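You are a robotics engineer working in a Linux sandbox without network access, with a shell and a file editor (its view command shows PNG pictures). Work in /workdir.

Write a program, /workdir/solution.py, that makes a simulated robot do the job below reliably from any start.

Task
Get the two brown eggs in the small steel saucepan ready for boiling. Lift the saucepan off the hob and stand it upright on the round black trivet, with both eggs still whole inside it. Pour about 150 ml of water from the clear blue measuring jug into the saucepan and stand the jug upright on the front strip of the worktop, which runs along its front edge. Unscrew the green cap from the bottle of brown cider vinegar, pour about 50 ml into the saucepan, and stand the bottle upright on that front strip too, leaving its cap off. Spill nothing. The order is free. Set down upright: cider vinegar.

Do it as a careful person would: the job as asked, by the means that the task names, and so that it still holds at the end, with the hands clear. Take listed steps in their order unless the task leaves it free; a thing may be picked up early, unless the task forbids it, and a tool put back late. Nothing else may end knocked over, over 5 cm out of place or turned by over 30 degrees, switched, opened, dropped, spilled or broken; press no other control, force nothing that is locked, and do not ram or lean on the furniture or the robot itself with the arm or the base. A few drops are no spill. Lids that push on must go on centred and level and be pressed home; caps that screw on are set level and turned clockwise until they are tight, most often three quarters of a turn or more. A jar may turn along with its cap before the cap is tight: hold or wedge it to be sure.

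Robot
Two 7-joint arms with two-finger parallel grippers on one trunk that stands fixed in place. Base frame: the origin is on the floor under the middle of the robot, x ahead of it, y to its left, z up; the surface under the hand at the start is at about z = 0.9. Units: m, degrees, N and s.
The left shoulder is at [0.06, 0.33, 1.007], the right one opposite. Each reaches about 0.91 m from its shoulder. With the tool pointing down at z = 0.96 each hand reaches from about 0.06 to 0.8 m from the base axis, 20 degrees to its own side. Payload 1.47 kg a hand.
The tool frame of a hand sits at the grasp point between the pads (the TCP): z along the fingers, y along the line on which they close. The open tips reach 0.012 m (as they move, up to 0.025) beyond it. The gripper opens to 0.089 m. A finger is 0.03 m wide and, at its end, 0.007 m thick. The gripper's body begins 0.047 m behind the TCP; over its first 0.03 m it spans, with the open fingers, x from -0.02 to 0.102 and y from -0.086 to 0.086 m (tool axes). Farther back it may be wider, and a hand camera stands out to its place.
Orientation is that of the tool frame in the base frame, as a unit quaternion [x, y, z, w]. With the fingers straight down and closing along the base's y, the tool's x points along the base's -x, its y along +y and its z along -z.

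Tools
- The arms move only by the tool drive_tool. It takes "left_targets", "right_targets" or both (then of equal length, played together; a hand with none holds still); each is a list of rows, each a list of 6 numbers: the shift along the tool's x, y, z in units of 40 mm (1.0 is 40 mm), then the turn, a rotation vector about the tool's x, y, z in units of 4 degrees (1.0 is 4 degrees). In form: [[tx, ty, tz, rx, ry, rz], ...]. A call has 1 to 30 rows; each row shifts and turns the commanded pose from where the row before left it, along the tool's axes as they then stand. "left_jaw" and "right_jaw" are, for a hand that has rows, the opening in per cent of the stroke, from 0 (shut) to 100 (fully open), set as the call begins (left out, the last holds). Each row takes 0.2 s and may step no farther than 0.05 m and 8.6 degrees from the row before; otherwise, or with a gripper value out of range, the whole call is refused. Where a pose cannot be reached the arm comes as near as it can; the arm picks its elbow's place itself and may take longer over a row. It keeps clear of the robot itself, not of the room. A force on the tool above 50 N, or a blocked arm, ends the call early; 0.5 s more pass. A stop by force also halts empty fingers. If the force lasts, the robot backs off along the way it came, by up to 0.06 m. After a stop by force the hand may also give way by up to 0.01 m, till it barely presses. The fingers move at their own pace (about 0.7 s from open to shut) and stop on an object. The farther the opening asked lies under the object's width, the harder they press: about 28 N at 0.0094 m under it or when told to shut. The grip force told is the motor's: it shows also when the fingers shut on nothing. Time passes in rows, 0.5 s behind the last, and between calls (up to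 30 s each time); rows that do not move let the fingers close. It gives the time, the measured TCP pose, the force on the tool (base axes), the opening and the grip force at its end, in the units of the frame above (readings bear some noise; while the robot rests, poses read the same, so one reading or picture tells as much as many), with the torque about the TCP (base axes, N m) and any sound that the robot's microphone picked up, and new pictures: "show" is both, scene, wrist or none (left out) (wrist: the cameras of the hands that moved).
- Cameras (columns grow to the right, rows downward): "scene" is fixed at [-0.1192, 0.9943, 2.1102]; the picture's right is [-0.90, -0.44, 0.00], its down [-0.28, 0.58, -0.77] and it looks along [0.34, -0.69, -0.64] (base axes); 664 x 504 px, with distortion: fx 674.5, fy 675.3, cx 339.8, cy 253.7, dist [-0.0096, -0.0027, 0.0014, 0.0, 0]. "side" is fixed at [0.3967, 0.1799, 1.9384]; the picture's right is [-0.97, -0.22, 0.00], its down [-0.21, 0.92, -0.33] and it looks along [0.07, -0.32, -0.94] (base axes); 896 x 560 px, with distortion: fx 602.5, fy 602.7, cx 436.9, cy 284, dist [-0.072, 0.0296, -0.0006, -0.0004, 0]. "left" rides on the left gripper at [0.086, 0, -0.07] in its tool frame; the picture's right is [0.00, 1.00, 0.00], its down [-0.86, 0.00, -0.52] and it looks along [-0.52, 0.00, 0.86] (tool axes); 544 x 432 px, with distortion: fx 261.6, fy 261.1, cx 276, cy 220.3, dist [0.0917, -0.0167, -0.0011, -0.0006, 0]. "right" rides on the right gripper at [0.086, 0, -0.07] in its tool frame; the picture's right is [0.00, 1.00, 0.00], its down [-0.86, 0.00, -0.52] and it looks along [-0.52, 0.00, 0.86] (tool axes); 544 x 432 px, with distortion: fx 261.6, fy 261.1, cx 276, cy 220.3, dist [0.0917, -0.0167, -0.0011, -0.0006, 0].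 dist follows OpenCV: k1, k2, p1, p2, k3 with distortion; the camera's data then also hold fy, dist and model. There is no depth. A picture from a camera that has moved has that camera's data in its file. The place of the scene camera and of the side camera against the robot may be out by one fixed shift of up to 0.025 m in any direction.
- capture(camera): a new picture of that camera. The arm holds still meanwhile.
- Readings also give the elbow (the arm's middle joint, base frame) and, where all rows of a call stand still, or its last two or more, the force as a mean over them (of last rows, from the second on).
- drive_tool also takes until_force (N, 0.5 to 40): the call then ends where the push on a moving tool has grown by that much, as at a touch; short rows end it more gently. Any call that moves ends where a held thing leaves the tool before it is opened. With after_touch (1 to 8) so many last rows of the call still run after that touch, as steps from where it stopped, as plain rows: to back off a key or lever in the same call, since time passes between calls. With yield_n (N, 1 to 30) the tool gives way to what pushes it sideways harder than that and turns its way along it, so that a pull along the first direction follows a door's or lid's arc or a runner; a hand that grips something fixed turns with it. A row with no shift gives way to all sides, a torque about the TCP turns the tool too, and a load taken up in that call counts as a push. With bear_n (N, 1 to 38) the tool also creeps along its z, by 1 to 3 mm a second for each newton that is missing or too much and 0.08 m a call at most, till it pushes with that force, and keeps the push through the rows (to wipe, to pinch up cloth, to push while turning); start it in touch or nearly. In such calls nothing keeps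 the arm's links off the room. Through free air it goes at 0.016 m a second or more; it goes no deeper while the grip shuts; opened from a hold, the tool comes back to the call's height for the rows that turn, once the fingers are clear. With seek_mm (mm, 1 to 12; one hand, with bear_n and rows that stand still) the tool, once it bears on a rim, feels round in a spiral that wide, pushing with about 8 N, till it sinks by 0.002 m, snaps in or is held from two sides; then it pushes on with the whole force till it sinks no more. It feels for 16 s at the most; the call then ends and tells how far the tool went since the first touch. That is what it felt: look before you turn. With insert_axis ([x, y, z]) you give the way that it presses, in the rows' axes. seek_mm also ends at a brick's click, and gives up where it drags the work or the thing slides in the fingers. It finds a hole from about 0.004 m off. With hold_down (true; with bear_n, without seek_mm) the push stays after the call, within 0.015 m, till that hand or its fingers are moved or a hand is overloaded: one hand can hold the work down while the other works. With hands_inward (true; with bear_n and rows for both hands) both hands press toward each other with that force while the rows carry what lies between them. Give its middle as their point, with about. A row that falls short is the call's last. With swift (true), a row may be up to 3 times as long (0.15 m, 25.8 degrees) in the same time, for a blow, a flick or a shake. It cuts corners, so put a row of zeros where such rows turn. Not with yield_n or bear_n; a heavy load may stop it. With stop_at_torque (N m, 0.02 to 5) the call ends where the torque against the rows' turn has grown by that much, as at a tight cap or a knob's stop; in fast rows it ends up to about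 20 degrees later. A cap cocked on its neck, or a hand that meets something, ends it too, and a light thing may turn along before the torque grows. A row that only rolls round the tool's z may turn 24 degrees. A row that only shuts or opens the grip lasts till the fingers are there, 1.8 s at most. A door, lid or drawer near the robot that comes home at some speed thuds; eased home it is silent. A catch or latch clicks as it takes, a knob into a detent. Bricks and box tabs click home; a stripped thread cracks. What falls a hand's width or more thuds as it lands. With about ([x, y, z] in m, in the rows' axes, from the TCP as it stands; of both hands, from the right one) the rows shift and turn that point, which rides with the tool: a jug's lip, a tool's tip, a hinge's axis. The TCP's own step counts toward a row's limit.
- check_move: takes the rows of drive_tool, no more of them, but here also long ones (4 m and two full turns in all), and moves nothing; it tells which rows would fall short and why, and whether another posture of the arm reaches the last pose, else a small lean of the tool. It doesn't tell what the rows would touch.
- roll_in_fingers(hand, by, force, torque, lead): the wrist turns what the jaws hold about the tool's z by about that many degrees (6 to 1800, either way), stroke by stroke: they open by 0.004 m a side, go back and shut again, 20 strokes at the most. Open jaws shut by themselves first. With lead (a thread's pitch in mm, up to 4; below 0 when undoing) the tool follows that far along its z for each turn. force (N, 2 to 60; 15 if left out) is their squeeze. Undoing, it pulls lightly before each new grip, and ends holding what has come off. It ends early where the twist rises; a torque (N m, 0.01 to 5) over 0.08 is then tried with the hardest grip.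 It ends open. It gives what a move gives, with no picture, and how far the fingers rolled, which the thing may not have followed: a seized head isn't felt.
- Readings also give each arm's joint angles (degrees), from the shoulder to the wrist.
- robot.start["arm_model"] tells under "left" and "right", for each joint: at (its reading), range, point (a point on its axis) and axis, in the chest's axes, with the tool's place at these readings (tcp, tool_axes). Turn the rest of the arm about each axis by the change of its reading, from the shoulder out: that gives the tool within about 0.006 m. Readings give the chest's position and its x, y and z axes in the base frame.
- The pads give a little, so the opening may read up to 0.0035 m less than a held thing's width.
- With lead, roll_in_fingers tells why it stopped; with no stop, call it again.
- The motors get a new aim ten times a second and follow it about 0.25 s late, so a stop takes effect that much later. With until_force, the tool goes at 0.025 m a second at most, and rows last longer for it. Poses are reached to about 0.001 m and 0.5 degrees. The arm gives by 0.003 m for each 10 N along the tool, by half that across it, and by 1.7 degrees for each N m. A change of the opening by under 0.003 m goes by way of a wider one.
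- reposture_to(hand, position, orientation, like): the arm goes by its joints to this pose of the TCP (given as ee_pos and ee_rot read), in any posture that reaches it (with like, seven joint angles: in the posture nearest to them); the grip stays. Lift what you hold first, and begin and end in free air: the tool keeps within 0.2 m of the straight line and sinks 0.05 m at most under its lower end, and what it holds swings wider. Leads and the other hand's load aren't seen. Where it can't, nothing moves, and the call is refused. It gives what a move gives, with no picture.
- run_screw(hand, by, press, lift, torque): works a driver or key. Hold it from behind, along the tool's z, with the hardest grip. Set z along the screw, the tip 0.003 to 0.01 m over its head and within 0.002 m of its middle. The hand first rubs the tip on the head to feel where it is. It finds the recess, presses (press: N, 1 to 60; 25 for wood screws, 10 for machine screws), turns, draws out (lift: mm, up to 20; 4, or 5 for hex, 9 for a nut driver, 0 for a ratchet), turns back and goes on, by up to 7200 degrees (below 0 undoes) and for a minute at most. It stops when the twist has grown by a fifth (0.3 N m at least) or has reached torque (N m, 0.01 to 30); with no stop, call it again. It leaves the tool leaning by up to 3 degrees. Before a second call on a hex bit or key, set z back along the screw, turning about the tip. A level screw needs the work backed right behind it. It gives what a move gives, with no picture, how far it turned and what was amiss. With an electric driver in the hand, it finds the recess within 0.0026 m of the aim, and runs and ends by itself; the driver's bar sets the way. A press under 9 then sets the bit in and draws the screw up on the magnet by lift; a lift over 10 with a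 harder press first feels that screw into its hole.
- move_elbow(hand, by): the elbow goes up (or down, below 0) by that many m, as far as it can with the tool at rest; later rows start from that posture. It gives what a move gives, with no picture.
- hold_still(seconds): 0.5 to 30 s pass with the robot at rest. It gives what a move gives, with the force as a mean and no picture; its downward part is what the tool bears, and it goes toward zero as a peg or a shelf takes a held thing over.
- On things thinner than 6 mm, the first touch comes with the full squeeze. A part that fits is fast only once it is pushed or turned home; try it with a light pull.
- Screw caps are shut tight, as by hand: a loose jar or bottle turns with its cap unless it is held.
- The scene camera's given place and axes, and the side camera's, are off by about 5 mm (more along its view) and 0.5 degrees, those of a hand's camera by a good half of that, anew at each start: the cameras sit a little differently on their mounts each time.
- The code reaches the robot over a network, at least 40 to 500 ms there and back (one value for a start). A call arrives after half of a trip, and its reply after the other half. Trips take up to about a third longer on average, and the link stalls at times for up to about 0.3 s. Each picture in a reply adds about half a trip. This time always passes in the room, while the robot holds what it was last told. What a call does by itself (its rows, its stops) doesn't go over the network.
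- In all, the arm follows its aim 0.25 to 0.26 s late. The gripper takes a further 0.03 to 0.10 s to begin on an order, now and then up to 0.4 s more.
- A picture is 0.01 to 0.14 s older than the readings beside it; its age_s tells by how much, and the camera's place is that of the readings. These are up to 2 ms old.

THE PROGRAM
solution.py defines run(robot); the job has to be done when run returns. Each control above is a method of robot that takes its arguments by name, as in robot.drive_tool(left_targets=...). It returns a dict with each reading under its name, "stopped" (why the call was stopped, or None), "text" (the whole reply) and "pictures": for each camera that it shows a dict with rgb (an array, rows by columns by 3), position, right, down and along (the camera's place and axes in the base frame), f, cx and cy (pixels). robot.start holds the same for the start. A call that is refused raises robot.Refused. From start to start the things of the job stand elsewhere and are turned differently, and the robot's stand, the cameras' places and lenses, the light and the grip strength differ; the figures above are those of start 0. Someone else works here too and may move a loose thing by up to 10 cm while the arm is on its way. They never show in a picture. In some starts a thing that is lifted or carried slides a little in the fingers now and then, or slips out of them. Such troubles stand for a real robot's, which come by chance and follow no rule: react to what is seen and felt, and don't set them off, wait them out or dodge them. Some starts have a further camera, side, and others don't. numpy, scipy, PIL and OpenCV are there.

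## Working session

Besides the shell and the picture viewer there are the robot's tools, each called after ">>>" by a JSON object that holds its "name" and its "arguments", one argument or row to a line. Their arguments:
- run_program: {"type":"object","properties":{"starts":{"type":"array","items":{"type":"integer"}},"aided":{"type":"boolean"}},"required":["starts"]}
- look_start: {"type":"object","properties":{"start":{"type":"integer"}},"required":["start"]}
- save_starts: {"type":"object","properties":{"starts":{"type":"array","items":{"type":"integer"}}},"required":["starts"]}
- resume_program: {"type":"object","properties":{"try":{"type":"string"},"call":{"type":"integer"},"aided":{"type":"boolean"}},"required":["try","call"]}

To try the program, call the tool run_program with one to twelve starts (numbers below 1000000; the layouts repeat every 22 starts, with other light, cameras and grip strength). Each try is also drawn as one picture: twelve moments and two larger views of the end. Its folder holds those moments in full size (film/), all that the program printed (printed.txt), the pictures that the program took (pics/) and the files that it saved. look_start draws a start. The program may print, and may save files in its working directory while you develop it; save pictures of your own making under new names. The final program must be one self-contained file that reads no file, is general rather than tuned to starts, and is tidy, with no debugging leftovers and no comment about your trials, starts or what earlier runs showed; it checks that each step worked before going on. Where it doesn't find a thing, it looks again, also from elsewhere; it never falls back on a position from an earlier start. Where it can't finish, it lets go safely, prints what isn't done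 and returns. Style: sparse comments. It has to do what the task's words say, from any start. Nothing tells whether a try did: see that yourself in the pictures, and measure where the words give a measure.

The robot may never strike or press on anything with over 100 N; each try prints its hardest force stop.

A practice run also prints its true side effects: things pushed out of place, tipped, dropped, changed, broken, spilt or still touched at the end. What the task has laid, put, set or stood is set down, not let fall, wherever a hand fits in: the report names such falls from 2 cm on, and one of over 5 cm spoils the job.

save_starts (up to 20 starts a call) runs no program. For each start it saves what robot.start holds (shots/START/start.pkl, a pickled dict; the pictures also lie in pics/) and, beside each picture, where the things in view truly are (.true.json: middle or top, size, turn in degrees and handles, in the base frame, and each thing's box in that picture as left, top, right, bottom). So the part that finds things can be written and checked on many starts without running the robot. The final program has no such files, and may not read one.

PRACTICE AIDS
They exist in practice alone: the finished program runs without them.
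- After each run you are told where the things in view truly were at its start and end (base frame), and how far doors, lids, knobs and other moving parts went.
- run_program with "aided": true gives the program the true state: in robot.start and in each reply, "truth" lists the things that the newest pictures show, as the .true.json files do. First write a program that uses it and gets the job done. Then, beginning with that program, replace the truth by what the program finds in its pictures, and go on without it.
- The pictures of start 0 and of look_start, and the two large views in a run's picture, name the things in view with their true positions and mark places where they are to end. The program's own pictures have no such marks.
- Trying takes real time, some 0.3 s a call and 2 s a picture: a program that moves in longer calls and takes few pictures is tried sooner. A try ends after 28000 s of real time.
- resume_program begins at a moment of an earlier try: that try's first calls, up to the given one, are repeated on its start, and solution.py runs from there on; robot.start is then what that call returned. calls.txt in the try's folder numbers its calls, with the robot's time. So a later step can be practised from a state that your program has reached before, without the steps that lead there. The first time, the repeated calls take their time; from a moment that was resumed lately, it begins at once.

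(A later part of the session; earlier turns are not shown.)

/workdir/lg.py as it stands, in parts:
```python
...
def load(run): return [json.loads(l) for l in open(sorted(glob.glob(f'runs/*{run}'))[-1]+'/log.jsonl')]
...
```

```bash
cd /workdir && cat src/core.py
```

```text
"""Uncap the vinegar, stand the saucepan on the trivet, then add water and vinegar by weight."""
from collections import namedtuple
from itertools import product

import cv2
import numpy as np
from scipy.spatial.transform import Rotation

UP = np.array([0.0, 0.0, 1.0])
HANDS = ("right", "left")
OTHER = {"right": "left", "left": "right"}
SIDE = {"right": -1, "left": 1}
THINGS = ("trivet", "pan", "jug", "bottle", "cap")
HANDLED = ("pan", "jug")

# Heights in m. Depths are counted from the worktop's front edge.
WORKTOP = 0.9
TRIVET_TOP = WORKTOP + 0.018
HOB_TOP = WORKTOP + 0.05
STRIP_MIDDLE = 0.13
LEDGES = ((0.0, WORKTOP), (0.29, WORKTOP + 0.03), (0.345, HOB_TOP + 0.003), (0.72, 2.5))
OVERHANGS = ((0.31, 1.66), (0.46, 1.42))

TRIVET_RADIUS = 0.09
PAN_RADIUS, PAN_HEIGHT, PAN_LENGTH = 0.075, 0.078, 0.231
JUG_RADIUS, JUG_FOOT, JUG_HEIGHT, JUG_SPOUT = 0.06, 0.049, 0.145, 0.072
BOTTLE_PROFILE = ((0.0, 0.033), (0.14, 0.033), (0.2, 0.015), (0.233, 0.014))
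BOTTLE_RADIUS, BOTTLE_HEIGHT = 0.033, 0.233
CAP_RADIUS, CAP_HEIGHT, CAP_TOP = 0.016, 0.018, 0.236


class Trouble(Exception):
    """A step did not go as planned."""


# ---------------------------------------------------------------- geometry

def way(heading):
    a = np.radians(heading)
    return np.stack([np.cos(a), np.sin(a), np.zeros_like(a)], -1)


def bearing(v):
    return float(np.degrees(np.arctan2(v[1], v[0])))


def wrap(degrees):
    return (degrees + 180) % 360 - 180


def shift(x=0.0, y=0.0, z=0.0):
    pose = np.eye(4)
    pose[:3, 3] = x, y, z
    return pose


def turn(axis, degrees):
    c, s = np.cos(np.radians(degrees)), np.sin(np.radians(degrees))
    i, j = {"x": (1, 2), "y": (2, 0), "z": (0, 1)}[axis]
    pose = np.eye(4)
    pose[i, i], pose[i, j], pose[j, i], pose[j, j] = c, -s, s, c
    return pose


def standing(xy, z, yaw=0.0):
    return shift(xy[0], xy[1], z) @ turn("z", yaw)


def yaw_of(pose):
    return bearing(pose[:3, 0])


def pointing(heading, pitch):
    """Tool axes with the fingers along the heading, pitched down, and the camera uppermost."""
    return turn("z", heading) @ turn("y", 90 + pitch) @ turn("z", 180)


def raised(pose, by):
    return shift(z=by) @ pose


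def carried(pose, points):
    return points @ np.swapaxes(pose[..., :3, :3], -1, -2) + pose[..., None, :3, 3]


def rotation_vectors(matrices):
    m = matrices
    v = np.stack([m[..., 2, 1] - m[..., 1, 2], m[..., 0, 2] - m[..., 2, 0], m[..., 1, 0] - m[..., 0, 1]], -1) / 2
    sine = np.linalg.norm(v, axis=-1, keepdims=True)
    cosine = (np.trace(m, axis1=-2, axis2=-1)[..., None] - 1) / 2
    return v * np.arctan2(sine, cosine) / np.maximum(sine, 1e-12)


def difference(a, b):
    """Shift and rotation vector, in base axes, that take the poses a to b."""
    return b[..., :3, 3] - a[..., :3, 3], rotation_vectors(b[..., :3, :3] @ np.swapaxes(a[..., :3, :3], -1, -2))


def apart(a, b):
    move, spin = difference(a, b)
    return np.linalg.norm(move, axis=-1), np.degrees(np.linalg.norm(spin, axis=-1))


def distance(a, b):
    return float(np.hypot(*(a[:2, 3] - b[:2, 3])))


def between(a, b, part):
    move, spin = difference(a, b)
    pose = a.copy()
    pose[..., :3, 3] += move * part
    pose[..., :3, :3] = Rotation.from_rotvec(spin * part).as_matrix() @ a[..., :3, :3]
    return pose


def ring(radius, z, count=16):
    return way(np.arange(count) * 360 / count) * radius + UP * z


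def lathe(profile, levels):
    heights, radii = np.transpose(profile)
    return np.vstack([ring(np.interp(z, heights, radii), z) for z in np.linspace(0, heights[-1], levels)])


def pan_handle(reach):
    """Points on the middle line of the saucepan's handle, which lies along the pan's x."""
    reach = np.asarray(reach, float)
    return np.stack([reach, 0 * reach, 0.06 + 0.15 * (reach - 0.078)], -1)


# ---------------------------------------------------------------- the arms and the room

# Spheres (x, y, z, radius) in the tool frame; the last two are the fingers.
HAND_SPHERES = np.array([
    [0, 0, -0.247, 0.055], [0, 0, -0.19, 0.048], [0, 0, -0.14, 0.048], [0.012, 0, -0.09, 0.046],
    [0.086, 0, -0.07, 0.024], [0, 0.055, -0.064, 0.028], [0, -0.055, -0.064, 0.028],
    [0, 0.035, -0.012, 0.024], [0, -0.035, -0.012, 0.024]])
ARM_RADII = np.r_[0.07, 0.065, 0.075, 0.06, 0.06, 0.07, 0.068, HAND_SPHERES[:, 3]]
FIRST_WRIST_SPHERE = 5
PARTNER_RADII = ARM_RADII + np.r_[[0.06] * 7, [0] * len(HAND_SPHERES)]
LOAD_SPHERES = {"pan": [[0, 0, 0.04, 0.085], [0.14, 0, 0.07, 0.02], [0.21, 0, 0.08, 0.02]],
                "jug": [[0, 0, 0.04, 0.062], [0, 0, 0.11, 0.07], [0.08, 0, 0.08, 0.04]],
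                "bottle": [[0, 0, 0.025, 0.042], [0, 0, 0.11, 0.04], [0, 0, 0.2, 0.035]],
                "cap": [[0, 0, 0, 0.016]] * 3}
POSTURE_SEEDS = np.array([[a, -25, b, 110, c, d, 0] for a, b in ((-20, 30), (20, 0), (60, -35), (95, -75))
                          for c, d in ((0, 85), (0, -35), (90, 60), (-90, 60))], float)


class Arm:
    """Kinematics of one arm, for many postures at once."""

    def __init__(self, model, start):
        chest, axes = np.array(start["chest position"]), np.array(start["chest axes"])
        self.at = np.array(model["at"])
        self.low, self.high = np.transpose(model["range"])
        self.points = chest + np.array(model["point"]) @ axes
        self.axes = np.array(model["axis"]) @ axes
        self.axes /= np.linalg.norm(self.axes, axis=1, keepdims=True)
        self.skews = np.cross(np.eye(3)[None], self.axes[:, None])
        self.tool = shift(*(chest + np.array(model["tcp"]) @ axes))
        self.tool[:3, :3] = (np.array(model["tool_axes"]) @ axes).T
        self.shoulder = self.points[0]

    def forward(self, q):
        angles = np.radians(q - self.at)[..., None, None]
        pose = np.tile(np.eye(4), (len(q), 1, 1))
        rotation, offset = pose[:, :3, :3], pose[:, :3, 3]
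        points, axes = [], []
        for i, skew in enumerate(self.skews):
            points.append(rotation @ self.points[i] + offset)
            axes.append(rotation @ self.axes[i])
            rotation = rotation @ (np.eye(3) + np.sin(angles[:, i]) * skew + (1 - np.cos(angles[:, i])) * (skew @ skew))
            offset = points[-1] - rotation @ self.points[i]
        pose[:, :3, :3], pose[:, :3, 3] = rotation, offset
        return pose @ self.tool, np.stack(points, 1), np.stack(axes, 1)

    def solve(self, goals, q, rounds):
        """Least joint motion toward the goals, as the controller makes it; also gives what is left."""
        for remaining in range(rounds, -1, -1):
            tool, points, axes = self.forward(q)
            move, spin = difference(tool, goals)
            error = np.hstack([move, 0.3 * spin])
            if not remaining:
                return q, np.linalg.norm(error, axis=1)
            jacobian = np.concatenate([np.cross(axes, tool[:, None, :3, 3] - points), 0.3 * axes], 2)
            normal = np.swapaxes(jacobian, 1, 2) @ jacobian + 1e-4 * np.eye(6)
            step = (jacobian @ np.linalg.solve(normal, error[..., None]))[..., 0]
            q = q + np.degrees(step * np.minimum(1, 0.5 / (np.abs(step).max(1, keepdims=True) + 1e-9)))

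    def spheres(self, q):
        tool, points, axes = self.forward(q)
        shoulder, elbow, wrist = points[:, 1], points[:, 3], points[:, 4]
        back = axes[:, 4] * np.sign(np.sum(axes[:, 4] * (elbow - wrist), 1, keepdims=True))
        links = [shoulder, (shoulder + points[:, 2]) / 2, elbow, wrist + 0.26 * back, wrist + 0.17 * back,
                 wrist + 0.08 * back, wrist]
        return np.concatenate([np.stack(links, 1), carried(tool, HAND_SPHERES[:, :3])], 1), tool


class Room:
    """What has been found so far: the worktop's edge and a pose for each thing, at its foot.

    The saucepan's and the jug's x axes point along their handles.
    """

    def __init__(self):
        self.edge = None
        self.things = {}
        self.capped = True

    def posts(self, skip=()):
        """The things as upright cylinders (x, y, radius, top)."""
        shapes = {
            "trivet": [(0, TRIVET_RADIUS, TRIVET_TOP - WORKTOP)],
            "pan": [(0, PAN_RADIUS, PAN_HEIGHT)] + [(r, 0.013, 0.092) for r in np.arange(0.085, 0.225, 0.015)],
            "jug": [(0, JUG_RADIUS, JUG_HEIGHT), (-0.047, 0.025, JUG_HEIGHT),
                    (0.07, 0.014, 0.138), (0.089, 0.014, 0.138)],
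            "bottle": [(0, BOTTLE_RADIUS, 0.17), (0, 0.02, CAP_TOP)],
            "cap": [(0, CAP_RADIUS, CAP_HEIGHT)]}
        posts = [(*(pose[:2, 3] + x * pose[:2, 0]), radius, pose[2, 3] + top)
                 for name, pose in self.things.items() if name not in skip for x, radius, top in shapes[name]]
        return np.array(posts or [(9.0, 9.0, 0.0, 0.0)])

    def gap_to_things(self, points, skip=()):
        posts = self.posts(skip)
        out = np.hypot(points[..., :1] - posts[:, 0], points[..., 1:2] - posts[:, 1]) - posts[:, 2]
        return np.hypot(np.maximum(out, 0), np.maximum(points[..., 2:] - posts[:, 3], 0)).min(-1)

    def gap_to_furniture(self, points):
        x, z = points[..., 0], points[..., 2]
        if self.edge is None:
            return np.hypot(np.maximum(0.2 - x, 0), np.maximum(z - WORKTOP - CAP_TOP, 0))
        gaps = [np.hypot(np.maximum(self.edge + d - x, 0), np.maximum(z - top, 0)) for d, top in LEDGES]
        gaps += [np.hypot(np.maximum(self.edge + d - x, 0), np.maximum(under - z, 0)) for d, under in OVERHANGS]
        return np.min(gaps, 0)

    def lift_needed(self, points, skip, margin):
        """How far each set of points must rise to pass over all that stands there."""
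        posts = self.posts(skip)
        out = np.hypot(points[..., :1] - posts[:, 0], points[..., 1:2] - posts[:, 1]) - posts[:, 2]
        floor = (posts[:, 3] - 4 * np.maximum(out - 0.012, 0)).max(-1)
        for depth, top in LEDGES[:3]:
            floor = np.maximum(floor, top - 4 * np.maximum(self.edge + depth - 0.012 - points[..., 0], 0) * (depth > 0))
        return (floor + margin - points[..., 2]).max(-1)


def gap_to_robot(points, shoulder):
    """Clearance from the camera mast, its head and the arm's own column."""
    x, y, z = np.moveaxis(points, -1, 0)
    mast = np.hypot(x + 0.13, y) - 0.05
    head = np.linalg.norm(np.maximum([x - 0.06, np.abs(y) - 0.13, 1.52 - z], 0), axis=0)
    column = np.hypot(np.hypot(x - shoulder[0], y - shoulder[1]), np.maximum(z - shoulder[2], 0)) - 0.085
    column[..., :FIRST_WRIST_SPHERE] = 1.0
    return np.minimum(np.minimum(mast, head), column)


def gap_between(centres, others, radii):
    return (np.linalg.norm(centres[..., None, :] - others[..., None, :, :], axis=-1) - radii).min(-1)


# An option for the planner: key poses of the tool, a cost of its own, and the grip and aim behind it.
Option = namedtuple("Option", "route cost grip aim", defaults=(0, None, None))
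Plan = namedtuple("Plan", "cost hand option posture")
LEAD_IN = np.linspace(0, 1, 17)[1:]
LEAST_MARGINS = np.array([0.004, 4, 4, -1])


class Planner:
    """Rehearses routes on the arm model and ranks them by clearance and by ease for the joints.

    Whim adds chance to the ranking, so that a plan that has failed is not simply repeated.
    """

    def __init__(self, body, room):
        self.body, self.room = body, room
        self.whim, self.dice = 0, np.random.default_rng(0)

    def margins(self, hand, q, skip=(), load=None):
        """For each posture: the clearance, the joints' slack, the elbow's bend and its height."""
        arm, partner = self.body.arms[hand], self.body.spheres(OTHER[hand])
        spheres, tool = arm.spheres(q)
        to_furniture = self.room.gap_to_furniture(spheres)
        to_furniture[:, -2:] += 0.03
        gap = np.min([to_furniture, self.room.gap_to_things(spheres, skip),
                      gap_between(spheres, partner, PARTNER_RADII), gap_to_robot(spheres, arm.shoulder) + 0.01], 0)
        gap = (gap - ARM_RADII).min(1)
        if load is not None:
            centres, links = carried(tool, load[..., :3]), slice(FIRST_WRIST_SPHERE)
            to_arms = np.minimum(gap_between(centres, spheres[:, links], ARM_RADII[links] + 0.05),
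                                 gap_between(centres, partner, ARM_RADII))
            gap = np.minimum(gap, (to_arms - load[..., 3]).min(1))
        slack = np.minimum(q - arm.low, arm.high - q).min(1)
        return np.stack([gap, slack, q[:, 3] - 24, spheres[:, 2, 2] - 0.98], 1)

    def excuse(self, hand, skip=()):
        """What the arm lacks of its margins already; it is let off so much while it leaves."""
        return np.maximum(2 * LEAST_MARGINS - self.margins(hand, self.body.joints(hand)[None], skip), 0)

    def strain(self, hand, q, excuse, skip=(), load=None):
        margins = self.margins(hand, q, skip, load) + excuse
        twist = (q[:, 2] / 90) ** 4 + np.maximum(np.abs(q[:, 2]) - 100, 0) / 5
        strain = np.exp(-margins / (0.015, 10, 12, 0.05)) @ (6, 6, 4, 4) + twist
        return np.where(np.all(margins > LEAST_MARGINS, 1), strain, np.inf)

    def lead_ins(self, hand, poses):
        """Ways to each pose that follow the tool's path under a plain turning of the joints.

        Gives for each way the pose's index, the posture that it aims at, the one it ends in, and its cost.
        """
        arm, now = self.body.arms[hand], self.body.joints(hand)
        unique, inverse = np.unique(poses.round(5), axis=0, return_inverse=True)
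        seeds = np.vstack([now, POSTURE_SEEDS])
        goals = np.repeat(unique, len(seeds), 0)
        aims, left = arm.solve(goals, np.tile(seeds, (len(unique), 1)), 25)
        aims, q = wrap(aims), np.tile(now, (len(goals), 1))
        cost, jerk = np.where(left < 0.001, 0.0, np.inf), np.zeros(len(goals))
        low, high = np.sort([goals[:, 2, 3], np.full(len(goals), self.body.pose(hand)[2, 3])], 0)
        excuse = self.excuse(hand)
        for part in LEAD_IN:
            alive = np.isfinite(cost)
            guide = arm.forward(now + (aims[alive] - now) * part)[0]
            moved, left = arm.solve(guide, q[alive], 3)
            height = guide[:, 2, 3]
            strain = self.strain(hand, moved, excuse * (part < 0.5)) + 10 * np.maximum(height - high[alive] - 0.1, 0)
            strain[(left >= 0.002) | (height <= low[alive] - 0.04)] = np.inf
            cost[alive] = np.maximum(cost[alive], strain)
            jerk[alive] = np.maximum(jerk[alive], np.abs(moved - q[alive]).max(1))
            q[alive] = moved
        cost += (jerk / 18) ** 2
        cheapest = np.argsort(cost.reshape(len(unique), -1))[inverse.ravel(), :6]
        slots = (inverse.reshape(-1, 1) * len(seeds) + cheapest).ravel()
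        return np.repeat(np.arange(len(poses)), 6), aims[slots], q[slots], cost[slots]

    def rank(self, hand, options, skip=(), lead_in=True):
        """A list with the best plan, if any. Without a lead-in, the tool goes straight to the route's first pose."""
        if not options:
            return []
        arm = self.body.arms[hand]
        routes = np.array([option.route if lead_in else [self.body.pose(hand), *option.route] for option in options])
        loads = np.array([load_spheres(option.grip) for option in options]) if options[0].grip else None
        if lead_in:
            index, aims, q, extra = self.lead_ins(hand, routes[:, 0])
        else:
            index, extra = np.arange(len(options)), np.zeros(len(options))
            aims = q = np.tile(self.body.joints(hand), (len(options), 1))
        worst, jerk = np.zeros(len(q)), np.zeros(len(q))
        excuse = self.excuse(hand, skip) * (not lead_in)
        for leg in range(routes.shape[1] - 1):
            length, angle = apart(routes[:, leg], routes[:, leg + 1])
            steps = int(np.ceil(max(length.max() / 0.04, angle.max() / 10, 1)))
            span = np.maximum(np.maximum(length / 0.04, angle / 10) / steps, 0.25)
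            for step in range(1, steps + 1):
                alive = np.isfinite(worst + extra)
                index, q, aims, worst, jerk, extra = (a[alive] for a in (index, q, aims, worst, jerk, extra))
                if not len(index):
                    return []
                before = q
                q, left = arm.solve(between(routes[:, leg], routes[:, leg + 1], step / steps)[index], q, 3)
                strain = self.strain(hand, q, excuse * (leg < 3), skip, None if loads is None else loads[index])
                worst = np.maximum(worst, np.where(left < 0.002, strain, np.inf))
                jerk = np.maximum(jerk, np.abs(q - before).max(1) / span[index])
        own = [option.cost for option in options] + min(self.whim, 3) * self.dice.uniform(0, 0.6, len(options))
        costs = worst + 0.7 * extra + (jerk / 25) ** 2 + own[index]
        best = costs.argmin()
        return [Plan(costs[best], hand, options[index[best]], aims[best])] if np.isfinite(costs[best]) else []


def load_spheres(grip):
    spheres = np.array(LOAD_SPHERES[grip.name], float)
    spheres[:, :3] = carried(np.linalg.inv(grip.tool), spheres[:, :3])
    return spheres


# ---------------------------------------------------------------- motion

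class Body:
    """The robot's controls, in terms of tool poses."""

    def __init__(self, robot):
        self.robot, self.reading = robot, robot.start
        self.arms = {hand: Arm(robot.start["arm_model"][hand], robot.start) for hand in HANDS}

    def pose(self, hand):
        pose = shift(*self.reading[hand + "_ee_pos"])
        pose[:3, :3] = Rotation.from_quat(self.reading[hand + "_ee_rot"]).as_matrix()
        return pose

    def joints(self, hand):
        return np.array(self.reading[hand + "_joint angles"], float)

    def spheres(self, hand):
        return self.arms[hand].spheres(self.joints(hand)[None])[0][0]

    def width(self, hand):
        return self.reading[hand + "_grip_width"]

    def call(self, control, **arguments):
        try:
            self.reading = getattr(self.robot, control)(**arguments)
        except self.robot.Refused as refusal:
            # The arm may have moved before the call ended.
            self.reading = self.robot.hold_still(seconds=0.5)
            raise Trouble(f"{control}: {refusal}") from refusal
        return self.reading

    def rest(self, seconds):
        """Gives the reading, or None if the rest was cut short."""
        try:
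            return self.call("hold_still", seconds=seconds)
        except Trouble as trouble:
            print(trouble)
            return None

    def picture(self, camera):
        return self.robot.capture(camera=camera)["pictures"][camera]

    def weigh(self, hand, seconds):
        reading = self.rest(seconds) or self.call("hold_still", seconds=seconds)
        return -reading[hand + "_mean force"][2]

    def jaw(self, hand, opening, **options):
        self.call("drive_tool", **{hand + "_targets": [[0.0] * 6], hand + "_jaw": opening}, **options)
        return self.width(hand)

    def follow(self, hand, route, step=0.04, swing=7.5, gentle=False, jaw=None, **options):
        """Goes through the poses at no more than step m and swing degrees a row; tells why it stopped early."""
        keys = np.array([self.pose(hand), *route])
        length, angle = apart(keys[:-1], keys[1:])
        marks = np.r_[0, np.cumsum(np.maximum(np.maximum(length / step, angle / swing), 1e-6))]
        ramp = min(4, marks[-1]) if gentle else 0
        count = max(int(np.ceil(marks[-1] + ramp)), 1)
        beats = np.arange(count) + 0.5
        pace = np.minimum(np.minimum(beats, count - beats) / max(ramp, 0.5), 1)
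        poses = []
        for mark in np.cumsum(pace) / pace.sum() * marks[-1]:
            leg = min(np.searchsorted(marks, mark) - 1, len(route) - 1)
            poses.append(between(keys[leg], keys[leg + 1], (mark - marks[leg]) / (marks[leg + 1] - marks[leg])))
        if jaw is not None:
            options[hand + "_jaw"] = jaw
        last = keys[0]
        for begin in range(0, count, 30):
            rows = []
            for pose in poses[begin:begin + 30]:
                move, spin = difference(last, pose)
                rows.append(np.r_[move @ last[:3, :3] / 0.04, np.degrees(spin @ last[:3, :3]) / 4].tolist())
                last = pose
            stopped = self.call("drive_tool", **{hand + "_targets": rows}, **options)["stopped"]
            if stopped:
                return stopped
            off, twist = apart(self.pose(hand), last)
            if off > 0.012 or twist > 4:
                return "the arm fell short"
        return None

    def go(self, hand, *route, **options):
        stopped = self.follow(hand, route, **options)
        if stopped:
            raise Trouble(f"{hand} hand: {stopped}")

    def go_exactly(self, hand, pose, **options):
        self.go(hand, pose, **options)
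        off, twist = apart(self.pose(hand), pose)
        if off > 0.0015 or twist > 0.7:
            self.go(hand, pose)

    def enter(self, plans):
        """Takes the tool to the first pose of the best plan, and returns that plan."""
        if not plans:
            raise Trouble("no clear way for the arm")
        plan = plans[0]
        now = self.joints(plan.hand)
        self.go(plan.hand, *self.arms[plan.hand].forward(now + np.outer(LEAD_IN, plan.posture - now))[0])
        return plan
```

```bash
cd /workdir && cat pourlog2.py; ls runs | head -150 | tr '\n' ' '; ls runs/010_start440; for d in runs/013_start* runs/011_start*; do [ -d $d ] && echo $d $(tail -1 $d/calls.txt) $(grep -c hold_still $d/calls.txt); done
```

```text
import sys,numpy as np
from lg import load
from scipy.spatial.transform import Rotation as R
for run in sys.argv[2:]:
    L=[e for e in load(run) if 'reply' in e]; print('\n==',run,end=''); on=False
    for e in L:
        r=e['reply']; st=e['stack']
        if 'lift' in st and e['call']=='drive_tool':
            h='left' if 'left_targets' in e['args'] else 'right'; up=R.from_quat(r[h+'_ee_rot']).inv().apply([0,0,1]); on=(r[h+'_grip_width']>.058)==(sys.argv[1]=='b') and 'pour' in st
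        elif not on: continue
        elif 'tip' in st and e['call']=='drive_tool':
            t=np.degrees(np.arccos(R.from_quat(r[h+'_ee_rot']).apply(up)[2])); show=t>(79 if sys.argv[1]=='b' else 65)
            if show: print(f' | {t:.2f}',end='')
        elif e['call']=='hold_still':
            t=np.degrees(np.arccos(min(1,R.from_quat(r[h+'_ee_rot']).apply(up)[2])))
            if t<2 and e['args']['seconds']>5 or t>(79 if sys.argv[1]=='b' else 65): print(f" {-r[h+'_mean force'][2]:.2f}({e['args']['seconds']})"+(f'[{t:.2f}]' if e['args']['seconds']==3 else ''),end='')
003_start0 004_start0 005_start0 005_start22 005_start44 006_start101 006_start114 006_start116 006_start124 007_start200 007_start201 007_start202 007_start203 007_start204 007_start205 007_start206 007_start207 007_start209 007_start210 007_start213 007_start215 008_start204 008_start205 008_start208 008_start209 008_start211 008_start212 008_start214 008_start216 009_start308 009_start309 009_start310 009_start311 009_start312 009_start313 009_start316 009_start317 009_start320 009_start323 009_start325 009_start327 010_start440 010_start441 010_start442 010_start443 010_start444 010_start445 010_start446 010_start447 010_start450 010_start458 010_start460 010_start461 011_start668 011_start669 011_start670 011_start671 011_start672 011_start673 011_start674 011_start675 011_start676 011_start677 011_start678 011_start679 012_start669 013_start702 013_start703 013_start704 013_start705 013_start706 013_start707 013_start708 013_start709 013_start710 013_start711 013_start712 013_start713 014_start880 014_start881 014_start882 014_start883 014_start884 014_start885 014_start886 014_start887 014_start888 014_start889 014_start890 014_start891 015_start892 015_start893 015_start894 015_start895 015_start896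 015_start897 015_start898 015_start899 015_start900 015_start901 015_start902 015_start904 calls.txt
film.png
log.jsonl
printed.txt
solution.py
runs/013_start702 232 1463.3 s move_elbow 74
runs/013_start703 262 1729.0 s move_elbow 93
runs/013_start704 228 1499.5 s move_elbow 80
runs/013_start705 214 1253.8 s move_elbow 69
runs/013_start706 126 294.4 s move_elbow 0
runs/013_start707 213 1211.2 s move_elbow 68
runs/013_start708 242 1441.4 s move_elbow 73
runs/013_start709 306 2569.4 s move_elbow 136
runs/013_start710 236 1531.3 s move_elbow 85
runs/013_start711 188 1009.2 s move_elbow 52
runs/013_start712 216 1219.3 s move_elbow 60
runs/013_start713 256 1816.6 s move_elbow 97
runs/011_start668 336 1892.0 s move_elbow 90
runs/011_start669 245 1422.9 s move_elbow 70
runs/011_start670 256 1286.1 s move_elbow 74
runs/011_start671 255 1366.6 s move_elbow 74
runs/011_start672 269 1660.7 s move_elbow 86
runs/011_start673 271 1629.0 s move_elbow 85
runs/011_start674 282 1785.0 s move_elbow 95
runs/011_start675 254 1375.5 s move_elbow 75
runs/011_start676 289 1770.5 s move_elbow 94
runs/011_start677 289 1698.3 s move_elbow 88
runs/011_start678 281 1747.7 s move_elbow 93
runs/011_start679 261 1483.3 s move_elbow 79
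```

```bash
cd /workdir && cat lg.py; python3 pourlog2.py b runs/008_start* runs/009_start3{08,09,10,11,12,13} runs/010_start44{0,1,2,3,4,5} 2>&1 | cut -c1-900
```

```text
import json,sys,glob,numpy as np
def load(run): return [json.loads(l) for l in open(sorted(glob.glob(f'runs/*{run}'))[-1]+'/log.jsonl')]
SH={'small saucepan':'pan','trivet':'triv','measuring jug':'jug','cider vinegar bottle':'bot','lid':'cap'}
def line(e):
    if 'note' in e: return f"{e['n']} NOTE {str(e['note'])[:330]}"
    r=e['reply']; a=e['args']; h=a.get('hand') or a.get('camera') or ('left' if 'left_targets' in a else 'right' if 'right_targets' in a else None)
    s=f"{e['n']} t{r.get('time',0):.0f} r{e['real']} {e['call'][:5]} {'>'.join(e['stack'][-4:])} {h or ''}"
    if e['call']=='hold_still': s+=f" {a['seconds']}s Fz {r['left_mean force'][2]} {r['right_mean force'][2]}"
    elif h in('left','right') and h+'_ee_pos' in r and e['call']!='capture': s+=f" {np.round(r[h+'_ee_pos'],3)} q{[int(x) for x in r[h+'_joint angles']]} w{r[h+'_grip_width']:.3f} F{r[h+'_wrist_force']}"
    if r.get('stopped'): s+=' STOP '+r['stopped'][:110]
    return s
if __name__=='__main__':
    L=load(sys.argv[1]); a,b=(int(sys.argv[2]),int(sys.argv[3])) if len(sys.argv)>3 else (0,9999); pat=sys.argv[4] if len(sys.argv)>4 else ''
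    last={}
    for e in L:
        ch=''
        for k,v in e.get('truth',{}).items():
            if k in SH:
                if k in last and (np.abs(np.subtract(v[0],last[k][0])).max()>.002 or abs(v[1]-last[k][1])>2 or v[2]!=last[k][2]): ch+=f' {SH[k]}{v}'
                last[k]=v
        s=line(e)+ch
        if a<=e['n']<=b and pat in s: print(s)
Traceback (most recent call last):
  File "/workdir/pourlog2.py", line 5, in <module>
    L=[e for e in load(run) if 'reply' in e]; print('\n==',run,end=''); on=False
                  ~~~~^^^^^
  File "/workdir/lg.py", line 2, in load
    def load(run): return [json.loads(l) for l in open(sorted(glob.glob(f'runs/*{run}'))[-1]+'/log.jsonl')]
                                                       ~~~~~~~~~~~~~~~~~~~~~~~~~~~~~~~~~^^^^
IndexError: list index out of range
```

```bash
cd /workdir && python3 - <<'E'
import glob
for d in sorted(glob.glob('runs/013_start*')):
    L=[l.split() for l in open(d+'/calls.txt') if l[0].isdigit()]
    T=[float(l[1]) for l in L]; N=[l[3] for l in L]
    out=[]
    for i in range(1,len(L)-2):
        if N[i-1]=='drive_tool' and N[i]=='hold_still' and N[i+1]=='drive_tool' and N[i+2]=='hold_still' and 4<T[i+2]-T[i+1]<5.6:
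            oh=T[i+2]-T[i+1]-4
            out.append(round((T[i]-T[i-1]-oh)*4))
    print(d,out)
E
```

```text
runs/013_start702 [40, 40, 29, 40, 40, 40, 40, 40, 32, 20, 14, 12, 13, 6, 5]
runs/013_start703 [39, 40, 40, 21, 5, 7, 40, 40, 41, 40, 40, 26, 20, 8, 9, 8, 6, 7, 4, 6]
runs/013_start704 [40, 40, 40, 19, 10, 40, 40, 40, 41, 39, 40, 40, 22, 14, 10, 6, 4, 4]
runs/013_start705 [40, 40, 40, 15, 4, 9, 8, 40, 40, 40, 40, 40, 40, 26, 12, 12]
runs/013_start706 []
runs/013_start707 [40, 40, 40, 10, 22, 40, 40, 40, 40, 40, 39, 39, 20, 5, 9, 4]
runs/013_start708 [40, 40, 19, 14, 40, 40, 40, 40, 40, 40, 21, 14, 11, 10, 7]
runs/013_start709 [40, 40, 40, 40, 20, 10, 40, 40, 40, 40, 40, 40, 16, 18, 10, 8, 8, 7, 8, 8, 7, 7, 4, 7, 7, 5, 3, 6, 8]
runs/013_start710 [40, 40, 40, 18, 8, 13, 40, 39, 40, 40, 40, 40, 40, 21, 15, 8, 5, 6, 4]
runs/013_start711 [40, 40, 40, 16, 6, 40, 40, 40, 40, 40, 40, 24]
runs/013_start712 [40, 40, 25, 4, 40, 40, 40, 40, 40, 40, 26, 15, 7]
runs/013_start713 [40, 40, 40, 11, 40, 40, 40, 40, 40, 40, 40, 10, 6, 6, 8, 7, 4, 6, 8, 6, 6]
```

```bash
cd /workdir && python3 pourlog2.py b 308 309 310 311 312 313 316 317 320 323 325 327 440 441 442 443 444 445 2>&1 | cut -c1-800
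```

```text
== 308 7.38(30) 7.37(30) 7.37(30) | 79.38 7.43(5) 7.37(4) | 80.80 7.34(5) 7.22(4) 7.21(15) | 81.56 7.15(5) 7.08(4) 7.04(15) 7.00(30) 7.02(30) | 82.14 7.13(5) 6.93(4) 6.86(15) 6.82(30) 6.88(30) 6.82(15)
== 309 7.40(30) 7.38(30) 7.36(30) | 80.17 7.22(5) 7.29(4) | 80.96 7.21(5) 7.27(4) | 82.38 6.97(5) 7.00(4) 6.83(15) 6.79(30) 6.75(30) 6.76(15)
== 310 7.31(30) 7.35(30) 7.30(30) | 79.62 7.21(5) 7.25(4) | 80.78 7.23(5) 7.17(4) 7.18(15) | 81.52 7.15(5) 7.07(4) 7.08(15) | 82.60 6.96(5) 6.81(4) 6.80(15) 6.84(30) 6.80(30) 6.79(15)
== 311 7.35(30) 7.34(30) 7.31(30) | 79.23 7.38(5) 7.37(4) | 80.18 7.37(5) 7.17(4) 7.24(15) | 81.76 7.10(5) 7.03(4) 6.99(15) 6.99(30) 6.98(30) | 81.94 7.04(5) 6.96(4) 6.92(15) 6.99(30) 6.96(30) | 82.28 6.96(5) 6.85(4) 6.84(15) 6.83(30) 6.83(30) 6.81(15)
== 312 7.34(30) 7.37(30) 7.40(30) | 79.24 7.39(5) 7.36(4) | 80.48 7.37(5) 7.24(4) 7.26(15) | 81.53 7.14(5) 7.17(4) 7.11(15) | 82.37 7.02(5) 6.87(4) 6.91(15) 6.86(30) 6.88(30) 6.95(15)
== 313 7.32(30) 7.32(30) 7.41(30) | 80.15 7.36(5) 7.34(4) | 81.49 7.25(5) 7.21(4) 6.94(15) 7.00(30) 7.07(30) | 81.82 6.96(5) 6.94(4) 6.92(15) 6.98(30) 6.98(30) | 82.23 6.94(5) 7.08(4) 6.93(15) 6.90(30) 6.89(30) 6.85(15)
== 316 7.33(30) 7.37(30) 7.39(30) | 80.16 7.19(5) 7.39(4) | 81.22 7.11(5) 7.12(4) 7.03(15) 6.96(30) 7.01(30) | 81.89 6.92(5) 6.88(4) 6.83(15) 6.85(30) 6.84(30) 6.86(15)
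== 317 7.37(30) 7.36(30) 7.35(30) | 79.96 7.33(5) 7.25(4) | 80.99 7.17(5) 7.07(4) 7.10(15) | 81.60 7.11(5) 7.05(4) 7.02(15) 7.04(30) 7.00(30) | 82.07 6.92(5) 6.96(4) 6.82(15) 6.88(30) 6.92(30) 6.83(15)
== 320 7.42(30) 7.37(30) 7.38(30) | 80.02 7.34(5) 7.39(4) | 81.30 7.16(5) 6.96(4) 7.18(15) | 82.21 6.97(5) 6.87(4) 6.87(15) 6.86(30) 6.93(30) 6.78(15)
== 323 7.38(30) 7.33(30) 7.41(30) | 79.94 7.39(5) 7.21(4) 7.24(15) | 80.71 7.30(5) 7.20(4) 7.25(15) | 82.01 6.94(5) 6.93(4) 6.94(15) 6.88(30) 6.87(30) 6.86(15)
== 325 7.36(30) 7.36(30) 7.35(30) | 80.20 7.40(5) 7.17(4) 7.27(15) | 81.27 7.17(5) 7.17(4) 7.09(15) | 81.74 7.09(5) 7.11(4) 6.96(15) 6.99(30) 6.97(30) | 82.13 6.95(5) 7.02(4) 6.82(15) 6.84(30) 6.85(30) 6.82(15)
== 327 7.33(30) 7.35(30) 7.39(30) | 80.38 7.40(5) 7.13(4) 7.26(15) | 81.33 7.01(5) 6.91(4) 7.10(15) | 82.20 6.97(5) 6.96(4) 6.87(15) 6.92(30) 6.88(30) 6.84(15)
== 440
== 441
== 442 7.42(30) 7.36(30) 7.31(30) | 80.11 7.28(10) | 81.04 7.19(10) | 81.16 7.13(5.279476724430856) | 81.48 7.05(5.534318722392114) | 81.58 7.15(2.603635745837572) | 82.13 6.95(5.279476724430856) | 79.07 6.96(4) 6.88(15) 6.93(30) 6.92(30) | 82.48 7.20(1.329425756031256) | 79.81 6.80(4) 6.98(15) 6.95(30) 6.90(30) | 82.64 6.85(1.329425756031279) | 79.46 6.80(4) 6.84(15) 6.79(30) 6.81(30) 6.86(15)
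== 443
== 444
== 445
```

```bash
cd /workdir && cat > tilts.py <<'E'
import sys,numpy as np
from lg import load
from scipy.spatial.transform import Rotation as R
for run in sys.argv[1:]:
    L=[e for e in load(run) if 'reply' in e]; print('\n==',run,end=''); prev=None; up=None
    for i,e in enumerate(L):
        r=e['reply']; st=e['stack']
        if 'lift' in st and e['call']=='drive_tool':
            h='left' if 'left_targets' in e['args'] else 'right'; up=R.from_quat(r[h+'_ee_rot']).inv().apply([0,0,1]); print('\n  w',round(r[h+'_grip_width'],3),end='')
        elif up is not None and 'tip' in st and e['call']=='drive_tool' and h+'_targets' in e['args']:
            T=lambda q: np.degrees(np.arccos(min(1,q.apply(up)[2])))
            q=R.from_quat(prev[h+'_ee_rot']); t0=T(q)
            for row in e['args'][h+'_targets']: q=q*R.from_rotvec(np.radians(4*np.array(row[3:])))
            t1=T(R.from_quat(r[h+'_ee_rot'])); t2=T(R.from_quat(L[i+1]['reply'][h+'_ee_rot'])) if L[i+1]['call']=='hold_still' else np.nan
            if T(q)>t0 and t0>50: print(f' | {T(q):.2f} {t1-T(q):+.2f} {t2-T(q):+.2f}',end='')
        if 'left_ee_rot' in r: prev=r
E
python3 tilts.py 440 441 442 443 444 445 446 447 450 458 460 461
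```

```text
== 440
  w 0.025
  w 0.05Traceback (most recent call last):
  File "/workdir/tilts.py", line 13, in <module>
    for row in e['args'][h+'_targets']: q=q*R.from_rotvec(np.radians(4*np.array(row[3:])))
               ~~~~~~~~~^^^^^^^^^^^^^^
TypeError: 'int' object is not iterable
```

```bash
cd /workdir && cat > tilts.py <<'E'
import sys,numpy as np
from lg import load
from scipy.spatial.transform import Rotation as R
for run in sys.argv[1:]:
    L=[e for e in load(run) if 'reply' in e]; print('\n==',run,end=''); up=None
    for i,e in enumerate(L):
        r=e['reply']; st=e['stack']
        if 'lift' in st and e['call']=='drive_tool':
            h='left' if 'left_targets' in e['args'] else 'right'; up=R.from_quat(r[h+'_ee_rot']).inv().apply([0,0,1]); w=r[h+'_grip_width']; last=None; flow=45 if w>.058 else 18; first=True
        elif up is not None and 'tip' in st and e['call']=='drive_tool' and h+'_targets' in e['args'] and L[i+1]['call']=='hold_still':
            T=lambda r: np.degrees(np.arccos(min(1,R.from_quat(r[h+'_ee_rot']).apply(up)[2])))
            t1=T(r); t2=T(L[i+1]['reply']); s=L[i+1]['args']['seconds']
            if first: print('\n ',flow,end=''); first=False
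            if 'weigh' not in L[i+1]['stack']:
                cmd=f'{(4*s+5)/flow:.2f}' if s<10 else '?'
                print(f' | {t1:.2f} (set {t2-t1:+.2f}; step {t1-(last or t1):.2f} of {cmd})',end=''); last=t1
            elif last: print(f' back {t1-last+3:+.2f} {t2-t1:+.2f}',end='')
E
python3 tilts.py 440 441 442 443 444 445 446 447 450 458 460 461; grep -n "def dose" -A22 runs/010_start442/solution.py
```

```text
== 440
  18
  45
== 441
  18
  45
== 442
  18 | 61.05 (set +0.00; step 0.00 of ?) back -0.01 +0.15 | 67.88 (set +0.00; step 6.84 of ?) back +0.29 +0.00 | 72.22 (set +0.02; step 4.34 of ?) back -0.05 +0.00 | 72.96 (set +0.00; step 0.74 of 1.08) back +0.21 +0.07 | 73.54 (set +0.00; step 0.58 of 0.85) back +0.52 +0.00 | 73.92 (set -0.06; step 0.38 of 0.57) back +0.30 +0.00 back -70.62 -0.06
  45 | 76.30 (set -0.07; step 0.00 of ?) back +0.25 +0.00 | 77.08 (set +0.08; step 0.79 of 0.99) back +0.17 +0.00 | 78.14 (set +0.00; step 1.06 of ?) back +0.33 +0.00 | 78.80 (set +0.00; step 0.66 of ?) back +0.06 -0.07 | 80.11 (set +0.40; step 1.31 of ?) back +0.05 -0.08 | 81.04 (set +0.00; step 0.93 of ?) back +0.28 +0.00 | 81.16 (set +0.00; step 0.12 of 0.58) back +0.43 +0.00 | 81.48 (set +0.00; step 0.32 of 0.60) back +0.17 +0.00 | 81.58 (set +0.00; step 0.10 of 0.34) back +0.09 +0.00 | 82.13 (set +0.00; step 0.54 of 0.58) back -0.06 -0.01 | 82.48 (set +0.00; step 0.35 of 0.23) back +0.33 +0.00 | 82.64 (set -0.08; step 0.16 of 0.23) back -0.18 +0.00 back -79.28 +0.00
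== 443
  18
  45
== 444
  18
  45
== 445
  18
  45
== 446
  18
  45
== 447
  18
  45
== 450
  18
  45
== 458
  18
  45
== 460
  18
  45
== 461
  18 | 61.22 (set -0.16; step 0.00 of ?) back -0.23 +0.00 | 68.42 (set +0.00; step 7.20 of ?) back -0.17 +0.06 | 71.94 (set +0.00; step 3.52 of ?) back +0.20 +0.00 | 72.63 (set +0.04; step 0.69 of 0.82) back -0.36 +0.10 back -69.50 +0.00
  45 | 76.03 (set +0.00; step 0.00 of ?) back +0.78 +0.00 | 76.46 (set +0.42; step 0.44 of ?) back -0.02 +0.00 | 77.14 (set +0.00; step 0.68 of ?) back +0.87 -0.07 | 78.11 (set -0.23; step 0.96 of ?) back -0.04 +0.00 | 79.01 (set +0.00; step 0.90 of ?) back +0.03 +0.00 | 80.26 (set -0.03; step 1.25 of ?) back +0.03 +0.00 | 81.26 (set -0.26; step 1.00 of 0.98) back +0.38 +0.00 | 81.26 (set -0.04; step 0.00 of 0.50) back +0.60 +0.00 | 81.60 (set +0.00; step 0.33 of 0.57) back -0.29 +0.00 | 82.01 (set +0.03; step 0.42 of 0.36) back +0.20 +0.05 | 82.21 (set +0.08; step 0.20 of 0.45) back +0.28 +0.00 back -78.82 +0.001262:    def dose(self, hand, heading):
1263-        """Pours in ever shorter spells, and weighs the vessel after each, till enough has gone into the pan."""
1264-        name = self.holds[hand].name
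1265-        vessel, tilt = VESSELS[name], self.dry_tilts[name]
1266-        try:
1267-            self.tip(hand, heading, tilt, 3)
1268-            while (missing := self.still_to_pour(hand)) > 3:
1269-                if tilt > vessel.last_tilt:
1270-                    raise Trouble(f"not enough {vessel.liquid} comes out")
1271-                self.tip(hand, heading, tilt + min((missing + 5) / vessel.flow, 7), 0.8)
1272-                tilt = self.tilt(hand)
1273-                self.body.call("hold_still", seconds=min(missing / 4, 10))
1274-                self.dry_tilts[name] = tilt - 3
1275-                self.tip(hand, heading, self.dry_tilts[name], 0.8)
1276-        finally:
1277-            if self.grasps(hand):
1278-                self.tip(hand, heading, 0, 4)
1279-        if self.gone(hand, 15) < vessel.amount - 20:
1280-            raise Trouble(f"too little {vessel.liquid} has gone into the pan")
1281-        self.poured.add(name)
1282-        print(f"Poured {vessel.amount - missing:.0f} ml of {vessel.liquid}.")
1283-
1284-    def tilt(self, hand):
```

```bash
cd /workdir && cat mc3.py; cat flowfit.py | head -40
```

```text
from mc2 import *
def pulse3(v,amount,dry,n,flow,per,tol,c,most,back=3):
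    ref=rng.normal(0,15/np.sqrt(30*(n+1))); v.tip(dry,3); t=dry
    while (m:=missing(v,ref,amount,n))>tol:
        t+=min((m-c)/flow,7); v.tip(t); v.wait(min(m/per,most)); v.tip(t-back)
for P in[(38,3,3,0,10),(38,3,3,-3,10),(45,3,3,-5,10),(45,4,3,-5,10),(38,4,3,0,10),(38,3,2,0,10)]: test('b',pulse2,*P); test('b',pulse3,*P)
for P in[(17,3,3,0,10)]: test('j',pulse2,*P); test('j',pulse3,*P)
import sys,glob,numpy as np
from lg import load
from scipy.spatial.transform import Rotation as R
from scipy.optimize import least_squares
np.set_printoptions(precision=2,suppress=True,linewidth=200)
which=sys.argv[1]; D=[]
for run in [p.split('_')[-1] for p in sorted(glob.glob('runs/00[89]*'))]:
    L=[e for e in load(run) if 'reply' in e]; on=False; T=[];A=[];O=[]
    for e in L:
        r=e['reply']; st=e['stack']
        if 'lift' in st and e['call']=='drive_tool':
            h='left' if 'left_targets' in e['args'] else 'right'; on=(r[h+'_grip_width']>.058)==(which=='b') and 'pour' in st
            if on: up=R.from_quat(r[h+'_ee_rot']).inv().apply([0,0,1]); T=[];A=[];O=[]
        if e['call']=='capture': continue
        if not on or 'set_down' in st or 'stand_on_strip' in st: on=on and 'stand_on_strip' not in st; continue
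        t=np.degrees(np.arccos(min(1,R.from_quat(r[h+'_ee_rot']).apply(up)[2])))
        if e['call']=='drive_tool': T+=[r['time']-.45]; A+=[t]
        T+=[r['time']]; A+=[t]
        if e['call']=='hold_still' and e['args']['seconds']>1: O.append((r['time']-e['args']['seconds'],r['time'],-r[h+'_mean force'][2]))
    g=np.arange(T[0],T[-1],.25); D.append((run,g,np.interp(g,T,A),np.array(O)))
n=max(len(d[1]) for d in D); A=np.array([np.r_[d[2],np.zeros(n-len(d[2]))] for d in D])
def model(p,pw):
    full,s,k=p[:3]; V=np.zeros(len(D)); out=[]
    for i in range(n):
        gap=np.maximum(s*(A[:,i]-p[3:])-V,0); V=V+np.minimum(gap,.25*k*20*(gap/20)**pw); out.append(V)
    return np.array(out).T
def res(p,pw):
    V=model(p,pw); r=[]
    for v,(run,g,a,O) in zip(V,D):
        for t0,t1,w in O: r.append((p[0]-.00981*v[:len(g)][(g>=t0)&(g<=t1)].mean()-w)/(.14/np.sqrt(t1-t0)))
    return np.array(r)
for pw in(1,1.5,2):
    p0=np.r_[[7.36,21,.2] if which=='b' else [4.03,14,.2],[79.8 if which=='b' else 61]*len(D)]
    o=least_squares(res,p0,args=(pw,),loss='soft_l1',max_nfev=25); print(pw,o.x[:3],'rms',np.sqrt((o.fun**2).mean()).round(3),'onsets',o.x[3:]); print('   final',model(o.x,pw)[:,-1].round())
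```

```bash
cd /workdir && cat mc.py mc2.py | cut -c1-220
```

```text
import numpy as np
rng=np.random.default_rng(0)
def sim(amount,slope,onset,dry,flow,gain,tol,aim,n,minstep,maxstep):
    on=onset+rng.normal(0,.4); sl=slope*rng.uniform(.9,1.15); t=dry; V=0; ref=rng.normal(0,14/np.sqrt(30*(n+1))); T=0
    while True:
        for s,enough in((4,amount-12),(15,20),(30*n,0)):
            m=amount-(V+ref+rng.normal(0,14/np.sqrt(s))); T+=s
            if m>enough: break
        if m<=tol: return V,T
        t+=np.clip(gain*(m-aim)/flow,minstep,maxstep)+rng.normal(0,.15); T+=7; V=max(V,sl*(t+rng.normal(0,.2)-on))
for P in[(22,.8,4,0,2,.2),(22,.8,6,0,2,.2),(26,.8,6,0,2,.15),(28,.8,5,2,2,.1),(28,.8,6,2,2,.1),(28,.7,5,2,2,.1),(28,.8,6,4,2,.1),(28,.7,4,2,2,.05),(28,.8,5,3,2,.05),(28,.8,7,2,1,.1)]:
    R=np.array([sim(50,21,79.9,75,*P,2) for _ in range(4000)]); print(P,np.percentile(R[:,0],[.5,5,50,95,99.5]).round(1),'P(|e|>10)',(abs(R[:,0]-50)>10).mean(),'P>7.5',(abs(R[:,0]-50)>7.5).mean(),'T',R[:,1].mean().round(
for P in[(12,.8,4,0,1,.2),(14,.8,6,0,1,.2),(14,.8,7,0,1,.2)]:
    R=np.array([sim(150,14.5,61.5,54,*P,8) for _ in range(4000)]); print(P,np.percentile(R[:,0],[.5,5,50,95,99.5]).round(1),'T',R[:,1].mean().round())
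import numpy as np,sys
rng=np.random.default_rng(0)
class V:
    def __init__(s,slope,onset,k,spread,wob):
        s.s=slope*rng.uniform(.92,1.1); s.on=onset+rng.normal(0,.25)+spread*rng.uniform(-1,1); s.k=k; s.V=0; s.T=0; s.t=0; s.err=0; s.wob=wob
    def wait(s,d):
        s.T+=d; Ve=s.s*(s.t-s.on); g=Ve-s.V
        if g<=0: return s.V
        a=s.k/20**.5/2; r=g**-.5; g1=(r+a*d)**-2; s.V=Ve-g1
        return Ve-(1/r-1/(r+a*d))/a/d
    def tip(s,t,swing=.8):
        t0=s.t; e=rng.normal(0,s.wob); t1=t+e-s.err; s.err=e; rows=abs(t-t0)/swing; rows=np.ceil(rows+min(4,rows))
        for u in(.25,.75): s.t=t0+(t1-t0)*u; s.wait(rows*.1)
        s.t=t1; s.wait(.9)
    def weigh(s,d): m=s.wait(d); s.wait(.5); return m+rng.normal(0,15/np.sqrt(d))
def missing(v,ref,amount,n,first=True):
    for d,enough in ((4,amount-12),(15,20),(30*n,0))[0 if first else 1:]:
        m=amount-v.weigh(d)-ref
        if m>enough: break
    return m
def eq(v,amount,dry,n,flow,wait,tol,first):
    ref=rng.normal(0,15/np.sqrt(30*(n+1))); v.tip(dry,3)
    while (m:=missing(v,ref,amount,n,first))>tol:
        v.tip(v.t+min(m/flow,7)); v.wait(wait)
def pulse(v,amount,dry,n,flow,wait,tol,c,first=True,back=3):
    ref=rng.normal(0,15/np.sqrt(30*(n+1))); v.tip(dry,3); t=v.t
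    while (m:=missing(v,ref,amount,n,first))>tol:
        v.tip(t+min((m-c)/flow,7)); t=v.t; v.wait(wait); v.tip(t-back)
def pulse2(v,amount,dry,n,flow,per,tol,c,most,first=True,back=3):
    ref=rng.normal(0,15/np.sqrt(30*(n+1))); v.tip(dry,3); t=v.t
    while (m:=missing(v,ref,amount,n,first))>tol:
        v.tip(t+min((m-c)/flow,7)); t=v.t; v.wait(min(m/per,most)); v.tip(t-back)
def test(kind,f,*P):
    R=[]
    for _ in range(3000):
        v=V(21.3,79.8,.16,1,.19) if kind=='b' else V(13.6,60,.25,2,.19); a=50 if kind=='b' else 150
        f(v,a,75 if kind=='b' else 54,2 if kind=='b' else 1,*P); R.append((v.V-a,v.T))
    R=np.array(R); print(kind,f.__name__,P,np.percentile(R[:,0],[.5,5,50,95,99.5]).round(1),'>10: %.3f >7.5: %.3f'%((abs(R[:,0])>10).mean(),(abs(R[:,0])>7.5).mean()),'T',R[:,1].mean().round(),R[:,1].max().round(),flush=T
if __name__=='__main__':
    test('b',eq,38,5.5,5,True); test('b',eq,38,10,5,False); test('b',eq,55,10,5,False);  test('b',eq,55,10,6,False)
    for P in[(38,5,5,0),(38,3,5,0),(50,3,5,0),(50,5,5,0),(50,5,4,0),(38,5,4,8),(38,3,4,10),(50,3,4,8)]: test('b',pulse,*P)
    for P in[(38,3,4,0,10),(38,4,4,0,10),(38,3,3,5,10),(38,2,4,5,15),(45,3,3,0,10),(38,3,3,0,10),(45,2,3,0,12)]: test('b',pulse2,*P)
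    test('j',eq,17,5.5,5,True)
    for P in[(17,3,4,0,10),(17,2,4,0,10),(20,3,4,0,10)]: test('j',pulse2,*P)
```

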